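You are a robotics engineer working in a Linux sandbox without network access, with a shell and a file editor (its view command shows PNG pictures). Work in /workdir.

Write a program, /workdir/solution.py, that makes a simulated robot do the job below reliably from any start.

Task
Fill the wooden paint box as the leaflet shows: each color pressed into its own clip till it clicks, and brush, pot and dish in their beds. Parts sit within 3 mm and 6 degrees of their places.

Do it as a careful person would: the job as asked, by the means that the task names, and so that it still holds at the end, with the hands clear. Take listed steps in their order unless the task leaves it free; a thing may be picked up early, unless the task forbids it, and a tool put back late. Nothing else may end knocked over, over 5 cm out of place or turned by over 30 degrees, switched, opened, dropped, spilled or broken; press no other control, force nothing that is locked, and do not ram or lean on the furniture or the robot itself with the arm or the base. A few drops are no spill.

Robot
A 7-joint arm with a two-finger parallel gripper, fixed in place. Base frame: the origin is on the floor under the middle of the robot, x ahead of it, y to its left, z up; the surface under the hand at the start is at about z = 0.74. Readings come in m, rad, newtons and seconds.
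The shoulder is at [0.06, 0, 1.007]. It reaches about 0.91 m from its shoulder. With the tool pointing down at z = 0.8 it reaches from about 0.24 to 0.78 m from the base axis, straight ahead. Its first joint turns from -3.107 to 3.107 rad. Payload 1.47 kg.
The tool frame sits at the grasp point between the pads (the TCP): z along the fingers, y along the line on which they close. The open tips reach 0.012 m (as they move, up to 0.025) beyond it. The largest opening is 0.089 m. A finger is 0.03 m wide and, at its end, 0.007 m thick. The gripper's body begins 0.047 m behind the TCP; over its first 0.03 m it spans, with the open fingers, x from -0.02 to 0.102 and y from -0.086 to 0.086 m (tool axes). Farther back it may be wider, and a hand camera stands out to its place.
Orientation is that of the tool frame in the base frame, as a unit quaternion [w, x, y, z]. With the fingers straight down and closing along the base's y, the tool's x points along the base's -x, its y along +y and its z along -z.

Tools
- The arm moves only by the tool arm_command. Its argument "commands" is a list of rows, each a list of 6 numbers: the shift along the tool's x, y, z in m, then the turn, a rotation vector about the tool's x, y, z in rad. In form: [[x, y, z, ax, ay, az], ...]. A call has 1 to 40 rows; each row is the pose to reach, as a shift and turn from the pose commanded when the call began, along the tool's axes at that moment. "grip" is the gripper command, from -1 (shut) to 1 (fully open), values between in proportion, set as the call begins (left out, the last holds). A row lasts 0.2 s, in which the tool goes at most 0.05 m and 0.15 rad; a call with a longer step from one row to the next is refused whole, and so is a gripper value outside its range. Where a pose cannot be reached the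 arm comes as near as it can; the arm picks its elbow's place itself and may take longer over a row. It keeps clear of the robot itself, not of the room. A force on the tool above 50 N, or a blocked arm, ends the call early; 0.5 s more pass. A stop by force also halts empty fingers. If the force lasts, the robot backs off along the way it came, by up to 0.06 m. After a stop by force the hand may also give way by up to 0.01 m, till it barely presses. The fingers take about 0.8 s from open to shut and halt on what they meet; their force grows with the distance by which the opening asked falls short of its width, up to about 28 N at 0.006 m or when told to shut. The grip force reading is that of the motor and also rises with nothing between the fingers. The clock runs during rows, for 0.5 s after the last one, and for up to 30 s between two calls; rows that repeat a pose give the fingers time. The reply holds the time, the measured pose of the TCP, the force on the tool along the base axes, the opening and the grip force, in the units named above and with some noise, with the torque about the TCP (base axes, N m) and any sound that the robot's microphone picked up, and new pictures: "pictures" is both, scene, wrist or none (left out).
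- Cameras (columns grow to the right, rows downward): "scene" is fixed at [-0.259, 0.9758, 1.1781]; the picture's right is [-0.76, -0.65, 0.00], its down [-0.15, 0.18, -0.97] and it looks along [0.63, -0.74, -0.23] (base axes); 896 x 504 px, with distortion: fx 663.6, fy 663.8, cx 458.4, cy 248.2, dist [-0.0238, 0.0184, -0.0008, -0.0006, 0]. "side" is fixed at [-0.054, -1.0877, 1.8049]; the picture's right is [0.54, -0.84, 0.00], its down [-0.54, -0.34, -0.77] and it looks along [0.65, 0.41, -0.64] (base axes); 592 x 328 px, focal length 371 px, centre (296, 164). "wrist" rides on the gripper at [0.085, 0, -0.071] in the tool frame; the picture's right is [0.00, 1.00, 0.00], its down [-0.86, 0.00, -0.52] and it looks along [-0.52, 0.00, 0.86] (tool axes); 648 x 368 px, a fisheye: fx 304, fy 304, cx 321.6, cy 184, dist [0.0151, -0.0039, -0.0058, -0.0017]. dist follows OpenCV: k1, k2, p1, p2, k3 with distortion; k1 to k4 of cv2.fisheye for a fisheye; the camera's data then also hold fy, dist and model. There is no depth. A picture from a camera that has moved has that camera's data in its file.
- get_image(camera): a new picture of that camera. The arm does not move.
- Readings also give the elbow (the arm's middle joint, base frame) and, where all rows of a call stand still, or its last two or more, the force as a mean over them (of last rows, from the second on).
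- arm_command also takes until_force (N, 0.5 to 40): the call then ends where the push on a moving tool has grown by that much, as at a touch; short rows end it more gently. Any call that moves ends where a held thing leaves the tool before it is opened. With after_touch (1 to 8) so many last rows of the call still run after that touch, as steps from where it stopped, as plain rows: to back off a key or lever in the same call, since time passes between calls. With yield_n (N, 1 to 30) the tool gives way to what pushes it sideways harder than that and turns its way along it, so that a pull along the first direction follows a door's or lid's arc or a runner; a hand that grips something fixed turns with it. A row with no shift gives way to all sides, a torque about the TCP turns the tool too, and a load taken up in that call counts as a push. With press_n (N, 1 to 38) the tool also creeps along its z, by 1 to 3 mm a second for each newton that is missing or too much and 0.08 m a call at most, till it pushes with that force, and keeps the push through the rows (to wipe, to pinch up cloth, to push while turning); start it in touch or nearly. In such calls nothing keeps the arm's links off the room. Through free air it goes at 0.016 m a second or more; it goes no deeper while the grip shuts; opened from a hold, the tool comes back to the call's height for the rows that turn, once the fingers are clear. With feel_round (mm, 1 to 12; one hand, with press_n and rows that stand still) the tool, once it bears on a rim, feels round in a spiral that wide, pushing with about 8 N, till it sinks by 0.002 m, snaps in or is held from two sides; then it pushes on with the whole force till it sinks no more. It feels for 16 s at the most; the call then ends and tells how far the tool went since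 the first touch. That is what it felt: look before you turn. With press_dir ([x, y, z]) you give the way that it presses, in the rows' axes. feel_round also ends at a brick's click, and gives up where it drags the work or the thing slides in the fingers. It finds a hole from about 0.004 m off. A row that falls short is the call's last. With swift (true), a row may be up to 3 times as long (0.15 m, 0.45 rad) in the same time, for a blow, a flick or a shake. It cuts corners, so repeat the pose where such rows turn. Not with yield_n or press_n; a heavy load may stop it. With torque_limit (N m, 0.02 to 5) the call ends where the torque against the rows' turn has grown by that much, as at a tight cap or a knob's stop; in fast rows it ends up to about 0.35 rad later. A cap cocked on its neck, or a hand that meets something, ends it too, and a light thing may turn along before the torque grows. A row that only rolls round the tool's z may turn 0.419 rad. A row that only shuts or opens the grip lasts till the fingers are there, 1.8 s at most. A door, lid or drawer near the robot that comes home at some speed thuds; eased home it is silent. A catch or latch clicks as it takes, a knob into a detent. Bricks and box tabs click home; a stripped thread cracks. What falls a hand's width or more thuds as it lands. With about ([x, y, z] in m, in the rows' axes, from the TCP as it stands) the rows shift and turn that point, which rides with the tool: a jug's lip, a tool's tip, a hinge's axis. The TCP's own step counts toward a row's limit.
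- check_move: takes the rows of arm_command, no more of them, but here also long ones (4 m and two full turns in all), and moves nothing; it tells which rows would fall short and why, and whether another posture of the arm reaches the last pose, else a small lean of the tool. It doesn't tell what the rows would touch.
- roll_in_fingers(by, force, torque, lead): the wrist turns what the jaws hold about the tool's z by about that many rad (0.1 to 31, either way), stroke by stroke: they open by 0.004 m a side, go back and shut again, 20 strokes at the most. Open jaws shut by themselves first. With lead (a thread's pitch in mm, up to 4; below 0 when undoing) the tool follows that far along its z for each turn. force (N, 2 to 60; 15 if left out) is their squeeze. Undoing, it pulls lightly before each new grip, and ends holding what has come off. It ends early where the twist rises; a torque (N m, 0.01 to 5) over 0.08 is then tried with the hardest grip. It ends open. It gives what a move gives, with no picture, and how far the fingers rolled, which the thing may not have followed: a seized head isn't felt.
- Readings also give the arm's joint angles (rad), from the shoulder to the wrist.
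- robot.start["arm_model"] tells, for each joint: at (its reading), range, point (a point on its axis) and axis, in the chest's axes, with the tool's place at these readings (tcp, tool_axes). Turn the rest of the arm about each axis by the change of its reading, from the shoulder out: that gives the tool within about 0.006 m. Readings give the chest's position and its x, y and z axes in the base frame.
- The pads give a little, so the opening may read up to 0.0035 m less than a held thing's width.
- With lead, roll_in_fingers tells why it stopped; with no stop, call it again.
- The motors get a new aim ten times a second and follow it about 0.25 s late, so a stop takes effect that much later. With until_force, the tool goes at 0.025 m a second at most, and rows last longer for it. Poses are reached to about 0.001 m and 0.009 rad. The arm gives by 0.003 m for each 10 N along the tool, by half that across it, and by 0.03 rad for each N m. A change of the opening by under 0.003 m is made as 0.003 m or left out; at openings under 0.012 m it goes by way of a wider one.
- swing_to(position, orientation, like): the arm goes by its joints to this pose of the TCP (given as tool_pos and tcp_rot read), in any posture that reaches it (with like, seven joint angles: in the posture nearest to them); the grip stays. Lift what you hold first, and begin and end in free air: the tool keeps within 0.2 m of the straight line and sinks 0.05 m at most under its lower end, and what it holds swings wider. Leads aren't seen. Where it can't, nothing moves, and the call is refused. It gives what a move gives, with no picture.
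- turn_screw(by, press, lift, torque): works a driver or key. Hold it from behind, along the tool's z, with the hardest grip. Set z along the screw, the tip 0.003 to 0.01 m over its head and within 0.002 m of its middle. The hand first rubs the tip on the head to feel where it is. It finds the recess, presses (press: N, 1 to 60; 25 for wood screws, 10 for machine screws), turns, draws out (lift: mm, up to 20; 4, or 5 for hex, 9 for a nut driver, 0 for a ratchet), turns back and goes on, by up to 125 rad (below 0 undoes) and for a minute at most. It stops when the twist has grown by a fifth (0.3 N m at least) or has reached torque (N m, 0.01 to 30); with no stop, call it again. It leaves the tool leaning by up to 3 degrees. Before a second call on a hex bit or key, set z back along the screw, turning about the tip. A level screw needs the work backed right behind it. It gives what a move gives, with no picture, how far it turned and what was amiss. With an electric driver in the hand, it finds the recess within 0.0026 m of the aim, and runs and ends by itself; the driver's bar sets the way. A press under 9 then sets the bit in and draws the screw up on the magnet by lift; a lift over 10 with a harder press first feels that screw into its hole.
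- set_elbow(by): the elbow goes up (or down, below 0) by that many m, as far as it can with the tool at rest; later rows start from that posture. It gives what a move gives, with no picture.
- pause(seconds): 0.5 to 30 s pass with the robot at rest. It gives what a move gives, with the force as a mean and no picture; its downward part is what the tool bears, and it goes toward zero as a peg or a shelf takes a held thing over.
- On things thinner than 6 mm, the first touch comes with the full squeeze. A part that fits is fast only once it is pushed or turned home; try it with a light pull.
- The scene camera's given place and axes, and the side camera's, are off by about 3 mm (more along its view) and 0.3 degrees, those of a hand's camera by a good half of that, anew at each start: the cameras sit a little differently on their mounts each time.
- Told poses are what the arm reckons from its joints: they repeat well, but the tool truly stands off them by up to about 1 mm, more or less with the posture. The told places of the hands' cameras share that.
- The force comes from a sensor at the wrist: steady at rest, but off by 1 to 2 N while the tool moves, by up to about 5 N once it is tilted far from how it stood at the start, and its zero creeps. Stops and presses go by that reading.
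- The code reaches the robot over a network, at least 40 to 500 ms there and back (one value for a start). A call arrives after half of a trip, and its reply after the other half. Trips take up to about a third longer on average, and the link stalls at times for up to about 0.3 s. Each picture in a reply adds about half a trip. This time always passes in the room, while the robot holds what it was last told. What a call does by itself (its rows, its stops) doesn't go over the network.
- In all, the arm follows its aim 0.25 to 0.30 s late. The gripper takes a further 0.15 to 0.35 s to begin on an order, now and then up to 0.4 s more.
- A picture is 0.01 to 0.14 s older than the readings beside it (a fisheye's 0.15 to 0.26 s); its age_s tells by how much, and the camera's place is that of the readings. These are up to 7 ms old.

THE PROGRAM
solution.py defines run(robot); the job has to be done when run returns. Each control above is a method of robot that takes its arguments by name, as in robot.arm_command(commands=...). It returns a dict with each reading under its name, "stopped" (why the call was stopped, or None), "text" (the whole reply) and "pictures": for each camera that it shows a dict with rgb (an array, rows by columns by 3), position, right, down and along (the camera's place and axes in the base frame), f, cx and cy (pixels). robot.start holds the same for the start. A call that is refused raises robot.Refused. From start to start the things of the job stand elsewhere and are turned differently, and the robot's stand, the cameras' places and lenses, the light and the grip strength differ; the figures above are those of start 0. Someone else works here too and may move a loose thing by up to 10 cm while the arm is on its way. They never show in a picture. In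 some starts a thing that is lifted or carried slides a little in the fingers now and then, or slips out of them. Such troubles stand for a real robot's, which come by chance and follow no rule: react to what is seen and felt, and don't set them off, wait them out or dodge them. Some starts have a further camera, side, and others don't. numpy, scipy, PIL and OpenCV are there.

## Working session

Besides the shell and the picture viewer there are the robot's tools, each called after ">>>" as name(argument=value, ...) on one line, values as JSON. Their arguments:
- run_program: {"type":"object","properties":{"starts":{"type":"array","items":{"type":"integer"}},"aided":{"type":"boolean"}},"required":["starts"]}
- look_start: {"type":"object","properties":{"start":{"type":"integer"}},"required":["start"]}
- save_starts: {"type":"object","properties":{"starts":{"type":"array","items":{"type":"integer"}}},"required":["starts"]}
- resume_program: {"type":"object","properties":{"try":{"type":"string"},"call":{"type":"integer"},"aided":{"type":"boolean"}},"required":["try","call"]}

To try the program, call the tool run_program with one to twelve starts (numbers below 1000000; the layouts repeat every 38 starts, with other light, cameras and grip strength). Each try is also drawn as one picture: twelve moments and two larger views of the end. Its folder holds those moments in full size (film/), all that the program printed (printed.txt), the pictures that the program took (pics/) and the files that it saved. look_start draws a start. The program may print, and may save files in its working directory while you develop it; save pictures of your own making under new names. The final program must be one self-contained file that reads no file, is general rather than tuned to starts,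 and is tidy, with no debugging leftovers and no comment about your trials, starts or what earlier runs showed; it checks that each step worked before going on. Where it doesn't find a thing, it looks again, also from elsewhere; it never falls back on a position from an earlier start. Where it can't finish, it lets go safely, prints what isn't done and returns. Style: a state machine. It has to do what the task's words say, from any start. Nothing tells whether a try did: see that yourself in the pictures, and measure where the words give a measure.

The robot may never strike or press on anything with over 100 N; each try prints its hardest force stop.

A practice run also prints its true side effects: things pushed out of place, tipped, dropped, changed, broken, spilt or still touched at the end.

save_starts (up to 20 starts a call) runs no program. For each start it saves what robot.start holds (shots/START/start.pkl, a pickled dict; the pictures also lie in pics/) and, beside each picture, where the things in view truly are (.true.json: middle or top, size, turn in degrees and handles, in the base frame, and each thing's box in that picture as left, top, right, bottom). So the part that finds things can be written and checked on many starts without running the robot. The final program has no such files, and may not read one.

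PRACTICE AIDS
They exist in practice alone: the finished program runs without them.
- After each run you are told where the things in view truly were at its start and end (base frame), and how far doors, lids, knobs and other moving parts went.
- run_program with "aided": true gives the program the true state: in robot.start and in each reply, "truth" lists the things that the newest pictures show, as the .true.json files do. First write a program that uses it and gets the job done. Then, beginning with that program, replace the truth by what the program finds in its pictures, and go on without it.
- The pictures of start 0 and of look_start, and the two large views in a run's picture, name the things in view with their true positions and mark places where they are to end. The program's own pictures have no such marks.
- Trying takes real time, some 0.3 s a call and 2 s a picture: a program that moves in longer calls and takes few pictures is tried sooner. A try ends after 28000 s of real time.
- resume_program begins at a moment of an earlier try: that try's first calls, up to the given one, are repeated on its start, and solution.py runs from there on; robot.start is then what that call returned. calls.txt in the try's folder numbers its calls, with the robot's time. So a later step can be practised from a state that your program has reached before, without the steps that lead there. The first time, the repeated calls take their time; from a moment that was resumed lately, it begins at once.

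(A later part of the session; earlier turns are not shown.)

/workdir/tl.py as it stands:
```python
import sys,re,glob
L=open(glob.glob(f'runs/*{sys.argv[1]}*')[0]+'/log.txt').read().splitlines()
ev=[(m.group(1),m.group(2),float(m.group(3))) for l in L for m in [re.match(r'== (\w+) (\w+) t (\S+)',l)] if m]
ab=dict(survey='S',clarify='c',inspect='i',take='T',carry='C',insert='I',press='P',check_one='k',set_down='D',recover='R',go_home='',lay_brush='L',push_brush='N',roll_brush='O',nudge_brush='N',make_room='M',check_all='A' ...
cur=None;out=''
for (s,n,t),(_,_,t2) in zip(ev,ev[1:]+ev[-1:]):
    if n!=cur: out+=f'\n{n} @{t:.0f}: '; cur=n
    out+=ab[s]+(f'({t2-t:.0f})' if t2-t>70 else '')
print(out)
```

```bash
cd /workdir; cat mk.sh; cat src/a_head.py src/b_view.py src/c_outline.py
```

```text
cd /workdir; cat src/a_head.py src/b_view.py src/c_outline.py src/d_world.py src/d2_sight.py src/d3_things.py src/d3b_tumbled.py src/d4_grasp.py > lib.py
cat lib.py src/e_arm.py src/f_job.py > clean.py
cat clean.py src/z_dev.py $1 > solution.py
python -c "import ast;ast.parse(open('solution.py').read())"
"""Fill the watercolor box as its leaflet shows, using the wrist camera, touch and hearing."""
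import contextlib
import functools
import itertools
from collections import Counter
from dataclasses import dataclass, field

import cv2
import numpy as np
from numpy.lib.stride_tricks import sliding_window_view
from scipy.optimize import linear_sum_assignment
from scipy.spatial.transform import Rotation

# The kit, in metres. The box frame has its origin under the middle of the box,
# x along the box toward the ring beds, y toward the leaflet and z up.
FAR_ROW = ("white", "yellow", "orange", "red", "pink", "purple")
NEAR_ROW = ("blue", "teal", "green", "brown", "grey", "black")
COLORS = FAR_ROW + NEAR_ROW
LEAFLET_ORDER = COLORS + ("brush", "dish", "pot")
PLACES = {name: (-0.096 + 0.025 * (i % 6), 0.029 if i < 6 else -0.029) for i, name in enumerate(COLORS)}
PLACES.update(brush=(-0.0315, 0.0), dish=(0.080, -0.029), pot=(0.080, 0.030))
HALF_SIZES = {"pan": np.array([0.011, 0.016, 0.008]), "brush": np.array([0.076, 0.006, 0.006]),
              "dish": np.array([0.024, 0.024, 0.010]), "pot": np.array([0.019, 0.019, 0.017])}
PAINT_HALF = np.array([0.0097, 0.0147, 0.0075])
BRUSH_BAND = (0.0195, 0.032)
# A paint's tint: log red / green, log blue / green, and log brightness against the pan's white rim.
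TINTS = {"white": (0, 0, 0.17), "yellow": (0.15, -1.6, -0.1), "orange": (0.55, -1.0, -0.2), "red": (1.4, -0.1, -0.55),
         "pink": (0.5, 0.25, 0), "purple": (0.6, 0.95, -0.4), "blue": (-0.7, 0.65, -0.4), "teal": (-1.3, 0, -0.4),
         "green": (-0.85, -0.65, -0.5), "brown": (0.45, -0.5, -0.75), "grey": (0, 0.05, -0.2), "black": (0, 0.05, -1.3)}
BOX_HALF = np.array([0.123, 0.070])
BOX_HEIGHT, BOX_WALL, BOX_FLOOR, CLIP_TOP = 0.020, 0.008, 0.012, 0.017
MAT_HALF, MAT_THICKNESS, MAT_FROM_BOX = np.array([0.38, 0.18]), 0.009, 0.075
REST_PLACES, REST_HALF = ((-0.280, 0.045), (-0.180, 0.045)), np.array([0.005, 0.020, 0.008])
LEAFLET_HALF, LEAFLET_LEAN = np.array([0.21, 0.15]), np.radians(31)
ROUGH_TABLE_HEIGHT = 0.74
FALLEN = np.radians(55)

# The robot.
SHOULDER = np.array([0.06, 0.0, 1.007])
UPPER_ARM, FOREARM, FOREARM_SKEW = 0.298, 0.351, 0.22
WRIST_BACK, WRIST_SIDE, WRIST_REACH = 0.247, 0.076, 0.640
CAMERA_PLACE, CAMERA_AXIS = np.array([0.085, 0.0, -0.071]), np.array([-0.52, 0.0, 0.854])
FULL_OPENING = 0.089
DOWN_STIFFNESS, SIDE_STIFFNESS = 2400, 6700
TOUCH_FORCE = 5.0
MAX_TWIST = np.radians(155)
UP = np.array([0.0, 0.0, 1.0])


# ---------------------------------------------------------------- poses

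def unit(vector):
    return vector / (np.linalg.norm(vector, axis=-1, keepdims=True) + 1e-12)


def wrap(angle):
    return (angle + np.pi) % (2 * np.pi) - np.pi


def turn(rotvec):
    return Rotation.from_rotvec(np.array(rotvec, float)).as_matrix()


def rotvec_of(axes):
    return Rotation.from_matrix(np.array(axes)).as_rotvec()


def make_pose(position=(0, 0, 0), axes=np.eye(3)):
    """A 4 x 4 pose, or a stack of them."""
    position, axes = np.asarray(position, float), np.asarray(axes, float)
    pose = np.zeros(np.broadcast_shapes(position.shape[:-1], axes.shape[:-2]) + (4, 4))
    pose[..., :3, :3], pose[..., :3, 3], pose[..., 3, 3] = axes, position, 1
    return pose


def apply(pose, points):
    return points @ np.swapaxes(pose[..., :3, :3], -1, -2) + pose[..., None, :3, 3]


def shifted(pose, shift):
    return make_pose(pose[..., :3, 3] + shift, pose[..., :3, :3])


def turned_about(pose, point, rotvec):
    spin = turn(rotvec)
    return make_pose(point + spin @ (pose[:3, 3] - point), spin @ pose[:3, :3])


def level(heading):
    return np.array([np.cos(heading), np.sin(heading), 0.0])


def heading_of(vector):
    return np.arctan2(vector[1], vector[0])


def azimuth(point):
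    return heading_of(point - SHOULDER)


def angle_between(a, b):
    return np.arccos(np.clip(np.sum(unit(a) * unit(b), axis=-1), -1, 1))


def swing(start, end):
    """The shortest turn, as a rotation vector, from one direction to another."""
    return unit(np.cross(start, end)) * angle_between(start, end)


def pointing_down(heading):
    """Tool axes with the fingers down and the camera standing out toward this heading."""
    return np.column_stack([level(heading), level(heading - np.pi / 2), -UP])


def lean_and_twist(tool):
    """The tool's lean from straight down, and the camera's heading off the outward direction."""
    lean = swing(-UP, tool[:3, 2])
    return lean, wrap(heading_of(turn(-lean) @ tool[:3, 0]) - azimuth(tool[:3, 3]))


def twist_allowed(tool):
    return abs(lean_and_twist(tool)[1]) < MAX_TWIST


def tip_reach(opening):
    """How far the finger tips stand out beyond the TCP; their linkage swings as they close."""
    return np.sqrt(0.055 ** 2 - (opening / 2 - 0.009) ** 2) - 0.0295


def block_points(low, high, spacing):
    """Points on the surface of an upright block."""
    ticks = [np.linspace(a, b, max(2, int(np.ceil(abs(b - a) / spacing)) + 1)) for a, b in zip(low, high)]
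    grid = np.array(list(itertools.product(*ticks)))
    return grid[(np.isclose(grid, low) | np.isclose(grid, high)).any(axis=1)]


def finger_blocks(opening):
    """Tip, shank and linkage of both fingers, as (low, high) corners in the tool frame."""
    pad, tip = opening / 2, tip_reach(opening)
    parts = [((-0.015, pad, tip - 0.008), (0.015, pad + 0.007, tip)),
             ((-0.015, pad, tip - 0.040), (0.015, pad + 0.0115, tip - 0.008)),
             ((-0.017, pad - 0.003, tip - 0.058), (0.017, pad + 0.024, tip - 0.040)),
             ((-0.020, pad - 0.003, tip - 0.090), (0.020, pad + 0.042, tip - 0.055))]
    return [(np.array(low) * (1, side, 1), np.array(high) * (1, side, 1)) for side in (1, -1) for low, high in parts]


@functools.lru_cache(64)
def fingertip_points(opening):
    blocks = finger_blocks(opening)
    return np.vstack([block_points(*blocks[i], 0.0075) for i in (0, 1, 4, 5)])


@functools.lru_cache(64)
def hand_points(opening):
    """Points on the linkage, palm, camera and wrist."""
    blocks = finger_blocks(opening)
    return np.vstack([block_points(*blocks[i], 0.025) for i in (2, 3, 6, 7)]
                     + [block_points((0.04, -0.025, -0.11), (0.102, 0.025, -0.047), 0.025),
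                        block_points((-0.04, -0.055, -0.16), (0.04, 0.055, -0.07), 0.045),
                        block_points((-0.05, -0.05, -0.30), (0.05, 0.05, -0.16), 0.05)])


def wrist_centre(tools):
    along = tools[..., :3, 2]
    bend = tools[..., :3, 3] - WRIST_BACK * along
    inward = SHOULDER - bend
    return bend + WRIST_SIDE * unit(inward - np.sum(inward * along, -1, keepdims=True) * along)


def reachable(tools, least_bend=0.3):
    """Which tool poses the arm reaches with its elbow up and its wrist bent inward, well short of straight."""
    wrist, along = wrist_centre(tools) - SHOULDER, tools[..., :3, 2]
    stretch = np.linalg.norm(wrist, axis=-1)
    outward = unit((tools[..., :3, 3] - SHOULDER) * (1, 1, 0))
    droop = np.arccos(np.clip((stretch ** 2 + FOREARM ** 2 - UPPER_ARM ** 2) / (2 * stretch * FOREARM), -1, 1))
    forearm_lean = np.arccos(-wrist[..., 2] / stretch) - droop - FOREARM_SKEW
    bend = forearm_lean - np.arctan2(np.sum(along * outward, -1), -along[..., 2])
    return (stretch < WRIST_REACH) & (np.sum(wrist * outward, -1) > 0.12) & (bend > least_bend)


def line_between(start, goal, step=0.045, spin=0.13):
    """Tool poses from start to goal that never twist the wrist through its stop."""
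    (lean_a, twist_a), (lean_b, twist_b) = lean_and_twist(start), lean_and_twist(goal)
    a, b = start[:3, 3], goal[:3, 3]
    nearest = min(np.hypot(*(a - SHOULDER)[:2]), np.hypot(*(b - SHOULDER)[:2]), 0.3)
    heading_a = azimuth(a) + twist_a
    heading_b = azimuth(b) + twist_b

    def at(share):
        offset = a + share * (b - a) - SHOULDER
        offset[:2] *= max(1.0, nearest / np.hypot(*offset[:2]))
        lean = turn(lean_a + share * (lean_b - lean_a))
        return make_pose(SHOULDER + offset, lean @ pointing_down(heading_a + share * (heading_b - heading_a)))

    angle = np.hypot(heading_b - heading_a, np.linalg.norm(lean_b - lean_a))
    length = np.linalg.norm(np.diff([at(s)[:3, 3] for s in np.linspace(0, 1, 9)], axis=0), axis=1).max() * 8
    count = int(max(1, np.ceil(length / step), np.ceil(angle * 1.1 / spin)))
    return [at(k / count) for k in range(1, count + 1)]


class Setback(Exception):
    """A step did not work; the state machine decides how to go on."""


# ---------------------------------------------------------------- the wrist camera

WHITE, BLUE, PURPLE = np.eye(3)
ANY_CONTRAST = np.zeros(3)


@dataclass
class Camera:
    """What has been learned about the wrist camera: how it sits on its mount, and its color cast."""
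    mount: np.ndarray = field(default_factory=lambda: np.eye(4))
    gains: np.ndarray = field(default_factory=lambda: np.ones(3, np.float32))


class View:
    """A wrist picture with its fisheye model, the tool's pose and a mask of what the fingers leave free."""

    def __init__(self, picture, tool, opening, camera):
        self.tool, self.camera = tool, camera
        self.focal = np.array([picture["f"], picture.get("fy", picture["f"])])
        self.centre = np.array([picture["cx"], picture["cy"]])
        self.bend = np.r_[picture["dist"][::-1], 1]
        told_axes = Rotation.from_matrix(np.column_stack([picture[k] for k in ("right", "down", "along")]))
        self.told = make_pose(picture["position"], told_axes.as_matrix())
        self.image = cv2.GaussianBlur(picture["rgb"].astype(np.float32), (0, 0), 0.7)
        self.free = self.free_pixels(opening)

    @property
    def pose(self):
        return self.told @ self.camera.mount

    @property
    def position(self):
        return self.pose[:3, 3]

    def project(self, points):
        pose = self.pose
        local = (points - pose[:3, 3]) @ pose[:3, :3]
        radius = np.hypot(local[..., 0], local[..., 1]) + 1e-12
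        angle = np.arctan2(radius, local[..., 2])
        bent = angle * np.polyval(self.bend, np.minimum(angle, 1.3) ** 2)
        return self.centre + self.focal * local[..., :2] * (bent / radius)[..., None]

    def free_pixels(self, opening):
        rows, columns = np.indices(self.image.shape[:2])
        free = (np.hypot(columns - self.centre[0], rows - self.centre[1]) < 1.02 * self.focal[0]).astype(np.uint8)
        free[:2] = free[-2:] = free[:, :2] = free[:, -2:] = 0
        for low, high in finger_blocks(opening):
            outline = self.project(apply(self.tool, block_points(low, high, 0.02)))
            cv2.fillConvexPoly(free, cv2.convexHull(outline.round().astype(np.int32)), 0)
        return cv2.erode(free, np.ones((3, 3), np.uint8))

    def sees(self, pixels):
        return read_at(self.free, pixels, cv2.INTER_NEAREST) > 0

    def colors(self, pixels):
        return read_at(self.image, pixels) * self.camera.gains

    def trace(self, pose, outline):
        """The samples of an outline that face the camera, their pixels, and their normals, as long as they look."""
        eye = (self.position - pose[:3, 3]) @ pose[:3, :3] - outline[:, 0]
        own, beyond = np.sum(outline[:, 2:4] * eye[:, None], axis=-1).T
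        better_lit = (outline[:, 4] @ WHITE > 0) & ((outline[:, 2] - outline[:, 3]) @ pose[2, :3] > 0.45)
        crease = ~outline[:, 4].any(axis=1) & (own > beyond) & (np.sum(outline[:, 2] * outline[:, 3], axis=1) < 0.5)
        samples = outline[(own > 0) & ((beyond <= 0) | better_lit | crease)]
        pixels = self.project(apply(pose, samples[:, 0]))
        steps = self.project(apply(pose, samples[:, 0] + samples[:, 1])) - pixels
        return samples, pixels, steps[:, ::-1] * (1, -1)

    def steps_across(self, pixels, normals, cues, width=1.2):
        """How much each cue rises across these pixels, and how bright it is there."""
        ahead, behind = (self.colors(pixels + side * width * unit(normals)) for side in (1, -1))
        rise = np.sum((cues_of(ahead) - cues_of(behind)) * cues, axis=-1)
        if not cues.any():
            rise = np.abs(ahead - behind).mean(axis=-1)
        return rise, (ahead + behind) @ np.full(3, 1 / 6) + 20


def cues_of(colors):
    """How white, how blue and how purple these colors are."""
    red, green, blue = np.moveaxis(colors, -1, 0)
    least, most = np.minimum(np.minimum(red, green), blue), np.maximum(np.maximum(red, green), blue)
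    return np.stack([least - 0.5 * (most - least), blue - red, blue - green], axis=-1)


def read_at(image, pixels, method=cv2.INTER_LINEAR):
    """The image's values at any array of (column, row) places; zero outside it."""
    flat = pixels.reshape(-1, 2)
    padded = np.zeros((len(flat) // 256 + 1, 256, 2), np.float32)
    padded.reshape(-1, 2)[:len(flat)] = flat
    values = cv2.remap(image, padded, None, method).reshape((-1,) + image.shape[2:])
    return values[:len(flat)].reshape(pixels.shape[:-1] + image.shape[2:])


# ---------------------------------------------------------------- outlines, and fitting them to pictures
# An outline is an array of samples: point, step along the edge, normal of the edge's own face, normal of the
# face beyond it, and the cue that is stronger on the own face. A sample shows where only its own face is seen.

def edge(start, end, own, beyond, cue, spacing=0.004):
    count = max(1, round(np.linalg.norm(end - start) / spacing))
    points = start + (np.arange(count)[:, None] + 0.5) / count * (end - start)
    return np.stack(np.broadcast_arrays(points, (end - start) / count, own, beyond, cue), axis=1)


def rectangle(half, height):
    return np.array([[x * half[0], y * half[1], height] for x, y in ((1, 1), (-1, 1), (-1, -1), (1, -1))])


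def circle(radius, height, count=32):
    return np.array([radius * level(2 * np.pi * (k + 0.5) / count) for k in range(count)]) + height * UP


def sides(corners):
    """Start, end and outward normal of each side of a level polygon."""
    ends = np.roll(corners, -1, axis=0)
    return list(zip(corners, ends, unit(np.cross(ends - corners, UP))))


def patch(corners, cue, spacing=0.004):
    """The border of a region on a top face."""
    return np.vstack([edge(a, b, UP, -UP, cue, spacing) for a, b, _ in sides(corners)])


def prism(corners, depth, cue):
    """The silhouette of a solid that reaches down from this top face."""
    walls, down, edges = sides(corners), -depth * UP, []
    for (_, _, before), (a, b, wall) in zip(walls[-1:] + walls, walls):
        for start, end, left, right in ((a, b, UP, wall), (a + down, b + down, wall, -UP), (a + down, a, before, wall)):
            edges += [edge(start, end, left, right, cue), edge(end, start, right, left, cue)]
    return np.vstack(edges)


def turned_outline(outline, rotvec):
    return np.concatenate([outline[:, :4] @ turn(rotvec).T, outline[:, 4:]], axis=1)


def rim_and_bottom(radius, height, width):
    disc = patch(circle(radius, height), WHITE)
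    return np.vstack([disc, patch(circle(radius - width, height), -WHITE), turned_outline(disc, (np.pi, 0, 0))])


def cup(kind):
    radius, _, height = HALF_SIZES[kind]
    return np.vstack([prism(circle(radius, height), 2 * height, ANY_CONTRAST), patch(circle(radius - 0.003, height), ANY_CONTRAST)])


def brush_outline():
    length, radius = HALF_SIZES["brush"][0], 0.0062
    body = prism(circle(radius, length, 16), 2 * length, WHITE)
    body[body[:, 0, 2] < BRUSH_BAND[1], 4] = -WHITE
    body[body[:, 0, 2] < BRUSH_BAND[0], 4] = BLUE
    band = [edge(a, b, wall, -wall, cue) for place, cue in zip(BRUSH_BAND, (-BLUE, WHITE))
            for a, b, wall in sides(circle(radius, place, 16))]
    return turned_outline(np.vstack([body] + band), (0, np.pi / 2, 0))


def box_outline():
    inner, rounded_top = BOX_HALF - BOX_WALL, BOX_HEIGHT - 0.0013
    return np.vstack([edge(a, b, UP, out, -WHITE) for a, b, out in sides(rectangle(BOX_HALF, rounded_top))]
                     + [edge(b, a, UP, -out, -WHITE) for a, b, out in sides(rectangle(inner, rounded_top))]
                     + [edge(b, a, -out, out, -WHITE) for a, b, out in sides(rectangle(inner, BOX_FLOOR))])


PAINTS = {"pan": patch(rectangle(PAINT_HALF, PAINT_HALF[2]), -WHITE),
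          "white": patch(rectangle(PAINT_HALF - 0.0004, PAINT_HALF[2]), WHITE)}
OUTLINES = {"blank": prism(rectangle(HALF_SIZES["pan"], 0.008), 0.016, WHITE), "brush": brush_outline(),
            "dish": rim_and_bottom(0.024, 0.010, 0.003), "pot": rim_and_bottom(0.019, 0.0165, 0.0026),
            "box": box_outline(), "mat": patch(rectangle(MAT_HALF, 0), PURPLE, 0.015)}
SHAPES = {"pan": prism(rectangle(HALF_SIZES["pan"], 0.008), 0.016, ANY_CONTRAST), "dish": cup("dish"), "pot": cup("pot")}
OUTLINES.update({look: np.vstack([OUTLINES["blank"], paint]) for look, paint in PAINTS.items()})
BRUSH_MARKS = OUTLINES["brush"][np.abs(OUTLINES["brush"][:, 1, 0]) < 1e-9]
WHOLE_SHAPE = 0.78


def support(views, pose, outline, shifts=np.zeros((1, 3)), slack=0.6):
    """For each shift of the pose: the length of outline that the pictures confirm, and the length in view (pixels)."""
    confirmed, shown = np.zeros((2, len(shifts)))
    for view in views:
        samples, pixels, normals = view.trace(pose, outline)
        pixels = pixels + (view.project(pose[:3, 3] + shifts) - view.project(pose[:3, 3]))[:, None]
        tried = pixels + np.array([-slack, slack])[:, None, None, None] * unit(normals)
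        rise, brightness = view.steps_across(tried, normals, samples[:, 4], 1.2)
        lengths = view.sees(pixels) * np.linalg.norm(normals, axis=1)
        confirmed += np.sum(lengths * np.tanh(np.maximum(rise / brightness, 0).max(axis=0) / 0.12), axis=1)
        shown += lengths.sum(axis=1)
    return confirmed, shown


def merit(confirmed, shown):
    return confirmed - 0.45 * shown


def edge_offsets(view, samples, pixels, normals, reach):
    """How far along its normal the picture's edge lies from each sample, and how much that is to be trusted."""
    ticks = np.arange(-reach - 0.5, reach + 0.6, 0.5)
    across = unit(normals)
    lines = pixels + ticks[:, None, None] * across
    strips = lines + np.array([-0.3, 0, 0.3])[:, None, None, None] * normals[:, ::-1] * (1, -1)
    rise, brightness = (value.mean(axis=0) for value in view.steps_across(strips, normals, samples[:, 4], 0.75))
    peaks = (rise[1:-1] >= rise[:-2]) & (rise[1:-1] > rise[2:])
    best = 1 + np.argmax(peaks * rise[1:-1] / (1 + (ticks[1:-1, None] / reach) ** 2), axis=0)
    each = np.arange(len(pixels))
    before, top, after = (rise[best + k, each] for k in (-1, 0, 1))
    offsets = ticks[best] + 0.25 * np.clip((after - before) / np.maximum(2 * top - before - after, 1e-6), -1, 1)
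    trust = np.tanh(np.maximum(top, 0) / brightness[best, each] / 0.08) ** 2 * peaks[best - 1, each]
    return offsets, trust * view.sees(lines[best, each]) * view.sees(pixels)


def adjust(place, spreads, views, outline, reaches):
    """Finds the values, each within about its spread of zero, for which place(values, view) fits the pictures."""
    spreads = np.asarray(spreads, float)
    values, nudges = np.zeros(len(spreads)), np.eye(len(spreads)) * 0.01
    for reach in reaches:
        found = []
        for view in views:
            samples, pixels, normals = view.trace(place(values * spreads, view), outline)
            poses = np.array([place((values + nudge) * spreads, view) for nudge in nudges])
            slopes = np.sum((view.project(apply(poses, samples[:, 0])) - pixels) * unit(normals), axis=-1).T / 0.01
            found.append((slopes, *edge_offsets(view, samples, pixels, normals, reach)))
        slopes, offsets, trust = (np.concatenate(part) for part in zip(*found))
        step = np.zeros(len(spreads))
        for tolerance in np.geomspace(reach, 0.25 * reach, 6):
            weighted = slopes.T * trust / (1 + ((offsets - slopes @ step) / tolerance) ** 2)
            step = np.linalg.solve(weighted @ slopes + np.eye(len(spreads)), weighted @ offsets - values)
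        values += step
    return values * spreads


def nudged(pose, values):
    return make_pose(pose[:3, 3] + values[:3], turn(values[3:6]) @ pose[:3, :3])


FREE = (0.01, 0.01, 0.005, 0.2, 0.2, 0.3)
LEANING = (0.01, 0.01, 0, 0.05, 0.05, 0.3)
LEVEL = (0.01, 0.01, 0.002, 0, 0, 0.3)
FLAT = (0.01, 0.01, 0, 0, 0, 0.3)


def refine(views, pose, outline, spreads, reaches=(4, 3, 2, 2)):
    return nudged(pose, adjust(lambda values, view: nudged(pose, values), spreads, views, outline, reaches))


def quality(views, pose, outline):
    """The share of an outline that the pictures confirm."""
    confirmed, shown = support(views, pose, outline)
    return confirmed[0] / (shown[0] + 30)
```

```bash
cd /workdir; cat src/e_arm.py; python tl.py 023_start92 | head -60
```

```text
# ---------------------------------------------------------------- the arm

class Arm:
    """Sends poses to the robot and keeps track of the commanded pose and the latest readings."""

    def __init__(self, robot):
        self.robot, self.camera, self.clicked = robot, Camera(), False
        self.read(robot.start)
        self.aim = self.tool

    def read(self, reply):
        w, x, y, z = reply["tcp_rot"]
        self.reply, self.opening = reply, reply["finger_gap"]
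        self.tool = make_pose(reply["tool_pos"], Rotation.from_quat([x, y, z, w]).as_matrix())
        self.force = np.array(reply.get("mean force", reply["contact_force"]))
        heard = " ".join(line for line in reply["text"].splitlines() if line.startswith("heard"))
        self.clicked |= "snap" in heard or "click" in heard

    def view(self):
        """The picture of the latest reply, or else a new one."""
        pictures = self.reply.get("pictures") or {}
        if "wrist" not in pictures:
            pictures = self.robot.get_image(camera="wrist")["pictures"]
        return View(pictures["wrist"], self.tool, self.opening, self.camera)

    def rows_to(self, poses):
        steps = np.linalg.inv(self.aim) @ np.array(poses)
        return np.hstack([steps[:, :3, 3], rotvec_of(steps[:, :3, :3])]).tolist()

    def send(self, poses, opening=None, picture=False, **options):
        """One call through these poses. Tells whether it ran to its end."""
        if opening is not None:
            options["grip"] = float(np.clip(2 * opening / FULL_OPENING - 1, -1, 1))
        if picture:
            options["pictures"] = "wrist"
        self.read(self.robot.arm_command(commands=self.rows_to(poses), **options))
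        self.aim = self.tool if self.reply["stopped"] else poses[-1]
        return not self.reply["stopped"]

    def is_at(self, goal):
        slip = np.linalg.inv(goal) @ self.tool
        return np.linalg.norm(slip[:3, 3]) < 0.004 and np.linalg.norm(rotvec_of(slip[:3, :3])) < 0.03

    def follow(self, poses, opening=None, picture=False):
        """Goes through free air, in as many calls as it takes, and lets the arm come to rest before a picture."""
        poses = list(poses)
        while poses:
            turns = np.linalg.norm(np.array(self.rows_to(poses[:35]))[:, 3:], axis=1)
            count = int(np.argmax(turns > 2.8)) or len(turns)
            part, poses = poses[:count], poses[count:]
            shoot = picture and not poses
            if not self.send(part + part[-1:] * (5 if shoot else 1), opening, shoot) or not self.is_at(part[-1]):
                self.aim = self.tool
                raise Setback(f"the arm did not get there ({self.reply['stopped'] or 'out of reach'})")
            opening = None

    def correct_to(self, goal):
        """Goes to a near goal from where the tool is measured to be, which makes up for the last move's error."""
        self.aim = self.tool
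        self.follow(line_between(self.aim, goal, 0.015))

    def feel(self, goal, step=0.004):
        """Goes straight toward the goal until it touches. Tells whether it touched."""
        start = self.aim[:3, 3]
        count = int(np.clip(np.ceil(np.linalg.norm(goal[:3, 3] - start) / step), 1, 40))
        poses = [make_pose(position, goal[:3, :3]) for position in np.linspace(start, goal[:3, 3], count + 1)[1:]]
        if self.send(poses, until_force=TOUCH_FORCE):
            return False
        if "force" not in self.reply["stopped"]:
            raise Setback(self.reply["stopped"])
        line = unit(goal[:3, 3] - start)
        self.aim = shifted(goal, line * (line @ (self.tool - goal)[:3, 3]))
        return True

    def push_down(self, force, idle):
        """Bears down with about this force and gives way sideways, so that the work is not dragged along."""
        load = self.force - idle
        step = load * (1, 1, 0) / SIDE_STIFFNESS - max(force - load[2], 1.0) / DOWN_STIFFNESS * UP
        return self.send([shifted(self.aim, step)] * 3)

    def feel_round(self):
        """Bears lightly on a rim and circles until the held thing sinks in."""
        self.send([self.aim] * 3, press_n=8, feel_round=3)
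        self.aim = self.tool

    def set_opening(self, opening):
        self.send([self.aim], opening)

    @property
    def contorted(self):
        """Whether the upper arm has rolled over or the wrist has bent through, which brings joints near their ends."""
        joints = self.reply["joint angles"]
        return abs(joints[2]) > 1.5 or joints[5] < 0

    def keep_elbow_up(self):
        """The elbow wanders sideways over many moves; this brings it back over the line from shoulder to wrist."""
        line = wrist_centre(self.tool) - SHOULDER
        if angle_between(np.cross(line, self.reply["elbow"] - SHOULDER), np.cross(line, UP)) > 0.6:
            self.read(self.robot.set_elbow(by=0.4))

    def swing_to(self, goal):
        """Goes by the joints into the plain elbow-up posture."""
        x, y, z, w = Rotation.from_matrix(goal[:3, :3]).as_quat().tolist()
        like = [azimuth(goal[:3, 3]), 0.0, 0.0, 2.0, 0.0, 1.3, -lean_and_twist(goal)[1]]
        self.read(self.robot.swing_to(position=goal[:3, 3].tolist(), orientation=[w, x, y, z],
                                      like=[float(angle) for angle in like]))
        self.aim = goal if self.is_at(goal) else self.tool

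None @0: BRBSc
white @114: iTDiTCIPk
yellow @205: iTCIRDiTCIPk
orange @344: iTCIPk
red @393: iTCIRDiTCIPk
pink @510: iTCIPk
purple @562: iTDiTCIPk
blue @653: iTCIPk
teal @704: iTCIPk
green @756: iTCIPk
brown @805: iTCIPk
grey @855: iTCIPk
black @906: iTCIPk
brush @957: iTDiTCLk
dish @1030: iTDiTCIk
pot @1103: iTCIk
None @1138: AF
```

```bash
cd /workdir; cat src/f_job.py
```

```text
# ---------------------------------------------------------------- the job, as a state machine

HOMES = [make_pose((0.48, aside, 1.05), turn(0.45 * level(-np.pi / 2)) @ pointing_down(0.1)) for aside in (0.08, -0.15, 0.25)]
CARRY_HEIGHT = 0.045
ON_RIM, BLOCKED = 0.0026, 0.0085
PRESS_FORCES = (7, 13, 19, 24, 29, 34, 38, 42, 45, 47)
MAX_SETBACKS, MAX_GRASPS, MAX_SURVEYS = 40, 14, 4


class Job:
    """Each state is a method that does one step, checks it, and returns the next state."""

    def __init__(self, robot):
        self.arm = Arm(robot)
        self.refused = robot.Refused
        self.world = None
        self.name = self.thing = None
        self.grasp = self.held = self.box_record = None
        self.last_seen = HOMES[0][:3, 3]
        self.failed_grasps, self.clicked = [], []
        self.counts = Counter()

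    def run(self):
        state = self.find_the_box
        while state:
            try:
                state = state()
            except (Setback, self.refused) as trouble:
                print(f"{state.__name__}, {self.name or 'start'}: {trouble}")
                self.counts["setbacks"] += 1
                state = None if state == self.finish else self.recover if self.counts["setbacks"] < MAX_SETBACKS else self.finish
        missing = [name for name in LEAFLET_ORDER if not self.world or name not in self.world.seated]
        print("Not done: " + ", ".join(missing) if missing else "The box is filled.")

    # ---- moving and looking

    @property
    def load(self):
        return None if self.held is None else apply(self.held, body_points(self.thing.kind))

    def go(self, goal, opening=None, picture=False):
        self.arm.keep_elbow_up()
        widest = max(self.arm.opening, opening or 0)
        self.arm.follow(self.world.route(self.arm.aim, goal, round(widest, 3), self.load), opening, picture)

    def look(self, target, heading, **options):
        """The view of a target from about this side, in a list; an empty one where the hand cannot go there."""
        tool = self.world.viewpoint(target, heading, **options)
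        if tool is None:
            return []
        self.go(tool, FULL_OPENING, picture=True)
        return [self.arm.view()]

    def look_closely(self, target):
        """Views from two opposite sides, so that the errors of the camera's mount cancel."""
        first = np.pi / 2 if lean_and_twist(self.arm.aim)[1] > 0 else -np.pi / 2
        return [view for side in (first, -first) for view in self.look(target, azimuth(target) + side)]

    def look_at_box(self):
        """Measures where the box stands, from straight above."""
        views = self.look(shifted(self.world.box, BOX_HEIGHT * UP)[:3, 3], heading_of(self.world.box[:3, 1]),
                          distance=0.17, leans=(10, 2, 20, 30))
        box = refine(views, self.world.box, OUTLINES["box"], FLAT, (8, 5, 3, 2)) if views else None
        if box is None or quality(views, box, OUTLINES["box"]) < 0.5:
            raise Setback("the box is not where it was")
        self.world.box = box
        return views[0], box

    def go_home(self):
        """Rises clear of the table, as far as the joints allow, and swings into the plain posture."""
        with contextlib.suppress(Setback):
            self.rise()
        with contextlib.suppress(Setback):
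            self.go(HOMES[0])
        self.arm.swing_to(HOMES[0])

    def box_from_home(self, mat_height):
        for home in HOMES:
            self.arm.swing_to(home)
            self.arm.follow([home], FULL_OPENING if self.held is None else None, picture=True)
            view = self.arm.view()
            box = find_box(view, mat_height)
            if box is not None:
                return view, box
        raise Setback("the box is not in sight")

    def identify(self, views, place):
        """The pan, dish or pot near a place. What has fallen over or tumbled is looked at from more sides."""
        thing = recognise(views, self.world, place) if views else None
        if thing is None and views and self.may_have_fallen_at(place):
            views = views + self.look(place, azimuth(place)) + self.look(place, azimuth(place) + 2.5)
            thing = search_tumbled(views, self.world, kind_of(self.name), place)
        if thing and thing.kind == "pan" and FALLEN < thing.tilt < np.pi - FALLEN:
            if thing.look != "pan" or thing.tint is None:
                facing = heading_of(thing.pose[:3, 2])
                views = views + self.look(thing.position, facing) + self.look(thing.position, facing + np.pi)
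                thing = paint_side(views, thing)
        return thing

    def measure(self, old):
        """Replaces a loose thing by what a close look finds in its place, and returns that."""
        world = self.world
        views = self.look_closely(old.position * (1, 1, 0) + (world.ground(old.position) + 0.008) * UP)
        world.loose.remove(old)
        self.last_seen = old.position
        if old.kind == "brush" and views:
            thing = confirmed(views, world, search_brush(views, world, old.position, 0.012, heading_of(old.pose[:3, 0])))
        else:
            thing = self.identify(views, old.position)
        world.loose += [thing] if thing else []
        return thing

    def may_have_fallen_at(self, place):
        """Whether the chosen thing is missing and this is a likely place for it. Each vain survey widens the circle."""
        if self.name in (None, "brush") or self.world.named(self.name):
            return False
        return np.linalg.norm(place - self.last_seen) < 0.15 * max(1, self.counts["surveys", self.name]) ** 2

    def fingertips_over(self, point):
        """The tool pose, lined up with the box, at which the shut fingertips touch this point."""
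        return make_pose(point + tip_reach(0) * UP, pointing_down(heading_of(self.world.box[:3, 0])))

    def let_go(self, retreat):
        arm = self.arm
        arm.set_opening(arm.opening + WIDE_PLAY)
        self.held = None
        way = line_between(arm.aim, shifted(arm.aim, retreat), 0.01)
        if not arm.send(way + way[-1:]):
            raise Setback("the hand did not come clear")
        arm.aim = way[-1] if arm.is_at(way[-1]) else arm.tool

    # ---- getting to know the table

    def find_the_box(self):
        view, box = self.box_from_home(ROUGH_TABLE_HEIGHT + MAT_THICKNESS)
        balance(view, box)
        self.world = World(box, box @ make_pose((0, MAT_FROM_BOX, 0)))
        floor = self.fingertips_over(self.world.place_of("dish")[:3, 3] - HALF_SIZES["dish"][2] * UP)
        self.go(shifted(floor, 0.04 * UP), 0.0)
        if not self.arm.feel(shifted(floor, -0.02 * UP), step=0.002):
            raise Setback("the floor of the box was not felt")
        box = shifted(box, (self.arm.tool - floor)[2, 3] * UP)
        self.world = World(box, box @ make_pose((0, MAT_FROM_BOX, 0)))
        self.arm.follow([shifted(self.arm.aim, 0.04 * UP)])
        views, along = [view], heading_of(box[:3, 0])
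        for place, heading, distance in ((0.02, 0, 0.17), (0, np.pi / 2, 0.2), (0, 2.3, 0.15), (-0.02, np.pi, 0.17)):
            views += self.look(apply(box, np.array([[place, 0, 0.015]]))[0], along + heading, distance=distance)
        self.world.box = calibrate(views, box)
        self.box_record = self.look_at_box()
        return self.survey

    def survey(self):
        """Looks over the whole work area; each further survey for the same thing looks from other places."""
        world, views = self.world, []
        again = self.counts["surveys", self.name]
        self.counts["surveys", self.name] += 1
        columns = np.array([-0.33, -0.11, 0.11, 0.33]) * (1 + 0.2 * again)
        for row, (depth, leans) in enumerate(((0.06, (25, 15, 35, 45)), (-0.11, (25, 15, 35, 5)), (-0.27, (15, 5, -5)))):
            for column in columns[::-1] if row % 2 else columns:
                target = apply(world.mat, np.array([[column, depth, 0]]))[0]
                views += self.look(target, azimuth(target) + 0.5 * (again % 2), distance=0.26, leans=leans)
        mat = find_mat(views, world.mat_height)
        if quality(views, mat, OUTLINES["mat"]) > 0.4:
            world.mat = mat
        world.loose, world.doubts = [], []
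        brush = None if "brush" in world.seated else find_brush(views, world)
        world.loose += [brush] if brush else []
        discover(views, world, spots(views, world, (0.55 + 0.05 * again, 0.285)), 0.0 if again else 0.03)
        world.doubts = changes(self.box_record, self.look_at_box(), world) + world.doubts
        return self.clarify

    def clarify(self):
        """Takes a close look at every place where the survey saw something that it could not name."""
        world, puzzles = self.world, []
        while world.doubts:
            place = world.doubts.pop(int(np.argmin([np.linalg.norm(p - self.arm.tool[:3, 3]) for p in world.doubts])))
            shadow = 0.025 if world.in_box(place) else 0.008
            if any(block_distance(place, thing.pose, HALF_SIZES[thing.kind]) < shadow for thing in world.loose):
                continue
            views = self.look_closely(place)
            thing = self.identify(views, place)
            if thing is None and views and "brush" not in world.seated and not world.named("brush"):
                thing = find_brush(views, world)
            if thing:
                world.loose.append(thing)
            else:
                puzzles.append(place)
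        world.doubts = puzzles
        return self.choose

    # ---- one thing after another

    def choose(self):
        self.name = next((name for name in LEAFLET_ORDER if name not in self.world.seated), None)
        if self.name is None:
            return self.check_all
        if self.arm.contorted:
            self.go_home()
        self.thing = self.world.named(self.name)
        if self.thing:
            return self.inspect
        return self.survey if self.counts["surveys", self.name] < MAX_SURVEYS else self.finish

    def inspect(self):
        """Measures the chosen thing from close by, and makes sure that it is the right one."""
        world = self.world
        self.counts["grasps", self.name] += 1
        if self.counts["grasps", self.name] > MAX_GRASPS:
            return self.finish
        self.thing = self.measure(self.thing)
        if self.thing is None:
            print(f"inspect, {self.name}: it is no longer where it was")
            return self.survey
        self.counts["surveys", self.name] = 0
        if world.named(self.name) is not self.thing:
            return self.choose
        miss = (np.linalg.inv(world.place_of(self.name)) @ self.thing.pose)[:3]
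        if self.name == "brush":
            if miss[0, 0] < 0.995 or (np.abs(miss[:, 3]) > (0.04, 0.008, 0.006)).any():
                return self.take
            return self.push_brush if abs(miss[0, 3]) > min(abs(miss[1, 3]), 0.0025) else self.roll_brush
        if np.linalg.norm(miss[:, 3]) > 0.0025 or self.thing.tilt > 0.1:
            return self.take
        world.loose.remove(self.thing)
        self.arm.clicked = self.name in self.clicked
        return self.press if self.thing.kind == "pan" else self.check_one

    def take(self):
        arm, thing = self.arm, self.thing
        self.grasp = grasp = plan_grasp(self.world, thing, self.failed_grasps)
        if grasp is None:
            return self.make_room
        wanted = self.world.named(self.name) is thing
        self.failed_grasps.append(grasp.tool)
        self.go(shifted(grasp.tool, grasp.retreat), grasp.opening, picture=True)
        view, outline = arm.view(), OUTLINES[thing.look]
        seen = refine([view], thing.pose, outline, FLAT)
        if quality([view], seen, outline) < 0.4 or np.linalg.norm((seen - thing.pose)[:3, 3]) > 0.004:
            self.failed_grasps.pop()
            return self.inspect
        if arm.feel(grasp.tool):
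            if np.linalg.norm((arm.tool - grasp.tool)[:3, 3]) > 0.002:
                raise Setback("the fingers met something on the way down")
        elif not arm.is_at(grasp.tool):
            raise Setback("it is out of reach this way")
        if not grasp.firm:
            arm.feel(shifted(grasp.tool, -0.004 * unit(grasp.retreat)), step=0.001)
            arm.follow([shifted(arm.aim, -0.001 * unit(grasp.retreat))])
        arm.set_opening(0.0)
        if not grasp.width - 0.004 < arm.opening < grasp.width + (0.002 if grasp.plain else 0.012):
            arm.set_opening(grasp.opening)
            raise Setback("the fingers did not close on it")
        self.held = squared_up(np.linalg.inv(arm.tool) @ thing.pose, thing.kind)
        self.world.loose.remove(thing)
        lowest = apply(arm.tool, self.load)[:, 2].min()
        rise = max(self.world.mat_height + CARRY_HEIGHT - lowest, 0.025)
        arm.follow(line_between(arm.aim, shifted(arm.aim, rise * UP), 0.015))
        self.failed_grasps.pop()
        return self.carry if grasp.plain and wanted else self.set_down

    def make_room(self):
        """Where the fingers cannot get at a thing, picks its nearest neighbour to be set aside."""
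        def distance(other):
            return block_distance(self.thing.position, other.pose, HALF_SIZES[other.kind])

        for other in sorted(self.world.loose, key=distance):
            if other is not self.thing and distance(other) < 0.08 and plan_grasp(self.world, other, []):
                self.counts["grasps", self.name] += 1
                self.thing = self.measure(other)
                return self.take if self.thing and self.counts["grasps", self.name] < MAX_GRASPS else self.choose
        raise Setback("no room to take it")

    def seat(self):
        """The tool pose at which the held thing lies in its place."""
        place = self.world.place_of(self.name)
        if self.thing.kind != "brush":
            place = place @ make_pose(axes=turn(heading_of(self.held[0, :3]) * -UP))
        return place @ np.linalg.inv(self.held)

    def carry(self):
        """Brings the thing over its place, and measures there how it sits in the hand and where the box stands."""
        self.go(shifted(self.seat(), (CARRY_HEIGHT - BOX_FLOOR) * UP), picture=True)
        view = self.arm.view()
        held = seen_in_hand(view, self.thing, self.held, self.arm.opening)
        if held is None:
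            print(f"carry, {self.name}: it has slid in the fingers")
            return self.set_down
        box = line_up(view, self.world.box)
        if box is None:
            raise Setback("the box is not where it was")
        self.held, self.world.box = held, box
        return self.lay_brush if self.name == "brush" else self.insert

    def insert(self):
        """Lowers the thing into its clip or ring by touch, and feels round for the opening if it lands on the rim."""
        arm, seat = self.arm, self.seat()
        arm.clicked = False
        arm.correct_to(shifted(seat, 0.02 * UP))
        for last_try in (False, False, True):
            arm.correct_to(shifted(seat, 0.0135 * UP))
            arm.correct_to(shifted(seat, 0.009 * UP))
            arm.aim = arm.tool
            arm.feel(shifted(seat, -0.002 * UP), step=0.002)
            miss = (arm.tool - seat)[:3, 3]
            if miss[2] < ON_RIM or np.linalg.norm(miss[:2]) < 0.0003 or last_try:
                break
            arm.follow([shifted(arm.aim, 0.012 * UP)])
        first_touch = miss[2]
        if ON_RIM < first_touch < BLOCKED:
            arm.feel_round()
            miss = (arm.tool - seat)[:3, 3]
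            self.world.box = shifted(self.world.box, miss * (1, 1, 0))
        if miss[2] > max(ON_RIM, first_touch - 0.0025) and not arm.clicked:
            raise Setback("it does not go in")
        self.let_go(0.025 * UP)
        return self.press if self.thing.kind == "pan" else self.check_one

    def press(self):
        """Presses the pan with the shut fingertips, harder step by step, until the clip clicks."""
        arm, place = self.arm, self.world.place_of(self.name)
        top = self.fingertips_over(apply(place, np.array([[PLAIN_ASIDE["pan"], 0, HALF_SIZES["pan"][2]]]))[0])
        if arm.tool[2, 3] > top[2, 3] + 0.04:
            self.go(shifted(top, 0.03 * UP), 0.0)
        arm.set_opening(0.0)
        arm.correct_to(shifted(top, 0.008 * UP))
        idle = arm.force
        if not arm.feel(shifted(top, -0.003 * UP), step=0.002) or (arm.tool - top)[2, 3] > 0.0035:
            raise Setback("it does not lie in its clip")
        for force in PRESS_FORCES:
            if not arm.push_down(force, idle) or arm.clicked:
                break
        arm.send([shifted(top, 0.01 * UP), shifted(top, 0.03 * UP)])
        if not arm.clicked:
            raise Setback("the clip did not click")
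        self.clicked.append(self.name)
        return self.check_one

    def lay_brush(self):
        """The fingers do not fit between the pans, so they open just above them."""
        arm, seat = self.arm, self.seat()
        rise = self.world.mat_height + BOX_FLOOR + 2 * HALF_SIZES["pan"][2] + 0.001 + tip_reach(0.018) - seat[2, 3]
        arm.correct_to(shifted(seat, (rise + 0.011) * UP))
        arm.correct_to(shifted(seat, (rise + 0.005) * UP))
        arm.aim = arm.tool
        if arm.feel(shifted(seat, rise * UP), step=0.002) and (arm.tool - seat)[2, 3] > rise + 0.003:
            raise Setback("its bed is blocked")
        self.let_go(0.025 * UP)
        return self.check_one

    def push_brush(self):
        """Pushes the brush along its bed, by the end that stands out."""
        arm, place = self.arm, self.world.place_of("brush")
        miss = (self.thing.position - place[:3, 3]) @ place[:3, 0]
        outward = np.sign(miss) * place[:3, 0]
        end = self.fingertips_over(place[:3, 3] + (HALF_SIZES["brush"][0] + 0.015) * outward + 0.003 * UP)
        start = shifted(end, (abs(miss) + 0.005) * outward)
        self.go(shifted(start, 0.03 * UP), 0.0)
        self.world.loose.remove(self.thing)
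        if arm.feel(start, step=0.002):
            raise Setback("no room behind it")
        arm.feel(end, step=0.001)
        arm.follow([shifted(arm.aim, 0.003 * outward), shifted(arm.aim, 0.003 * outward + 0.03 * UP)])
        return self.check_one

    def roll_brush(self):
        """Draws the brush to the middle of its bed, with the shut fingertips resting on it."""
        arm, place = self.arm, self.world.place_of("brush")
        aside = (self.thing.position - place[:3, 3]) @ place[:3, 1] * place[:3, 1]
        top = self.fingertips_over(place[:3, 3] + 0.65 * aside + HALF_SIZES["brush"][2] * UP)
        self.go(shifted(top, 0.03 * UP), 0.0)
        self.world.loose.remove(self.thing)
        arm.correct_to(shifted(top, 0.01 * UP))
        if not arm.feel(shifted(top, -0.003 * UP), step=0.002) or (arm.tool - top)[2, 3] > 0.0025:
            raise Setback("the fingertips did not come to rest on it")
        bearing = shifted(arm.aim, -TOUCH_FORCE / DOWN_STIFFNESS * UP)
        end = shifted(bearing, -1.4 * aside)
        arm.send([bearing] * 2 + line_between(bearing, end, 0.001) + [end] * 3)
        arm.follow(line_between(arm.aim, shifted(arm.aim, 0.03 * UP), 0.008))
        return self.check_one

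    def check_one(self):
        record = self.look_at_box()
        if not sits_right([record[0]], self.world, self.name):
            raise Setback("it does not sit in its place")
        self.box_record = record
        self.world.seated.append(self.name)
        return self.choose

    def set_down(self):
        """Stands the held thing upright on a free place, from where it can be taken afresh."""
        arm, thing = self.arm, self.thing
        thing.pose = arm.tool @ self.held
        goals = (plan_set_down(self.world, thing, self.held, self.grasp.width, arm.aim, righting) for righting in (True, False))
        goal = next((goal for goal in goals if goal is not None), None)
        if goal is None:
            raise Setback("no free place to set it down")
        self.go(shifted(goal, CARRY_HEIGHT * UP))
        arm.follow([shifted(goal, 0.03 * UP), shifted(goal, 0.018 * UP)])
        arm.feel(shifted(goal, -0.004 * UP), step=0.002)
        thing.pose = arm.tool @ self.held
        self.let_go(APPROACH * unit(UP - goal[:3, 2]))
        self.world.loose.append(thing)
        arm.follow([shifted(arm.aim, 0.02 * UP)])
        self.look_at_box()
        return self.inspect

    # ---- troubles, and the end

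    def rise(self):
        """Backs straight out of whatever the hand is near, and up."""
        arm = self.arm
        arm.aim = arm.tool
        height = self.world.mat_height + 0.1 - arm.tool[2, 3] if self.world else 0
        if height > 0:
            back = shifted(arm.tool, min(height, 0.03) * unit(UP - arm.tool[:3, 2]))
            inward = -0.03 * level(azimuth(back[:3, 3])) * (np.hypot(*back[:2, 3]) > 0.7)
            arm.follow(line_between(arm.tool, back, 0.015) + line_between(back, shifted(back, height * UP + inward), 0.03))

    def recover(self):
        if self.held is not None and self.arm.opening < 0.6 * self.grasp.width:
            print(f"{self.name} slipped out of the fingers")
            self.held, self.last_seen = None, self.arm.tool[:3, 3]
        if self.box_record is None:
            self.rise()
            return self.find_the_box
        self.go_home()
        self.world.box = self.box_from_home(self.world.mat_height)[1]
        return self.survey if self.held is None else self.set_down

    def check_all(self):
        views = [self.look_at_box()[0]]
        for name in list(self.world.seated):
            if not sits_right(views, self.world, name):
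                self.world.seated.remove(name)
        return self.finish if len(self.world.seated) == len(LEAFLET_ORDER) else self.choose

    def finish(self):
        if self.held is not None and self.arm.opening > 0.6 * self.grasp.width:
            self.arm.aim = self.arm.tool
            for _ in range(4):
                if self.arm.feel(shifted(self.arm.aim, -0.1 * UP)):
                    break
            self.let_go(0.02 * UP)
        self.rise()
        return None


def run(robot):
    Job(robot).run()
```

```bash
cd /workdir; ls runs/023_start92; head -30 runs/023_start92/calls.txt | cut -c1-260; cat runs/023_start92/printed.txt | head -40
```

```text
calls.txt
film
film.png
log.txt
pics
pics.pkl
printed.txt
solution.py
1 3.6 s swing_to
2 5.4 s arm_command
3 9.7 s arm_command
4 15.0 s arm_command
5 16.1 s arm_command
6 18.2 s arm_command
7 22.7 s arm_command
8 25.8 s arm_command
9 29.1 s arm_command
10 33.7 s arm_command
11 37.1 s arm_command
12 39.8 s arm_command
13 42.5 s arm_command
14 45.3 s arm_command
15 47.8 s arm_command
16 50.5 s arm_command
17 53.2 s arm_command
18 55.9 s arm_command
19 58.5 s arm_command
20 61.2 s arm_command
21 64.1 s arm_command
22 66.8 s arm_command
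23 78.0 s arm_command
24 83.2 s arm_command
25 88.9 s arm_command
26 91.2 s arm_command
27 94.2 s arm_command
28 100.0 s arm_command
29 102.2 s arm_command
30 106.0 s arm_command
find_the_box, start: it found no way there; nothing moved
insert, yellow: it does not go in
insert, red: it does not go in
The box is filled.
t 1141.5 pics 129 calls 497
```

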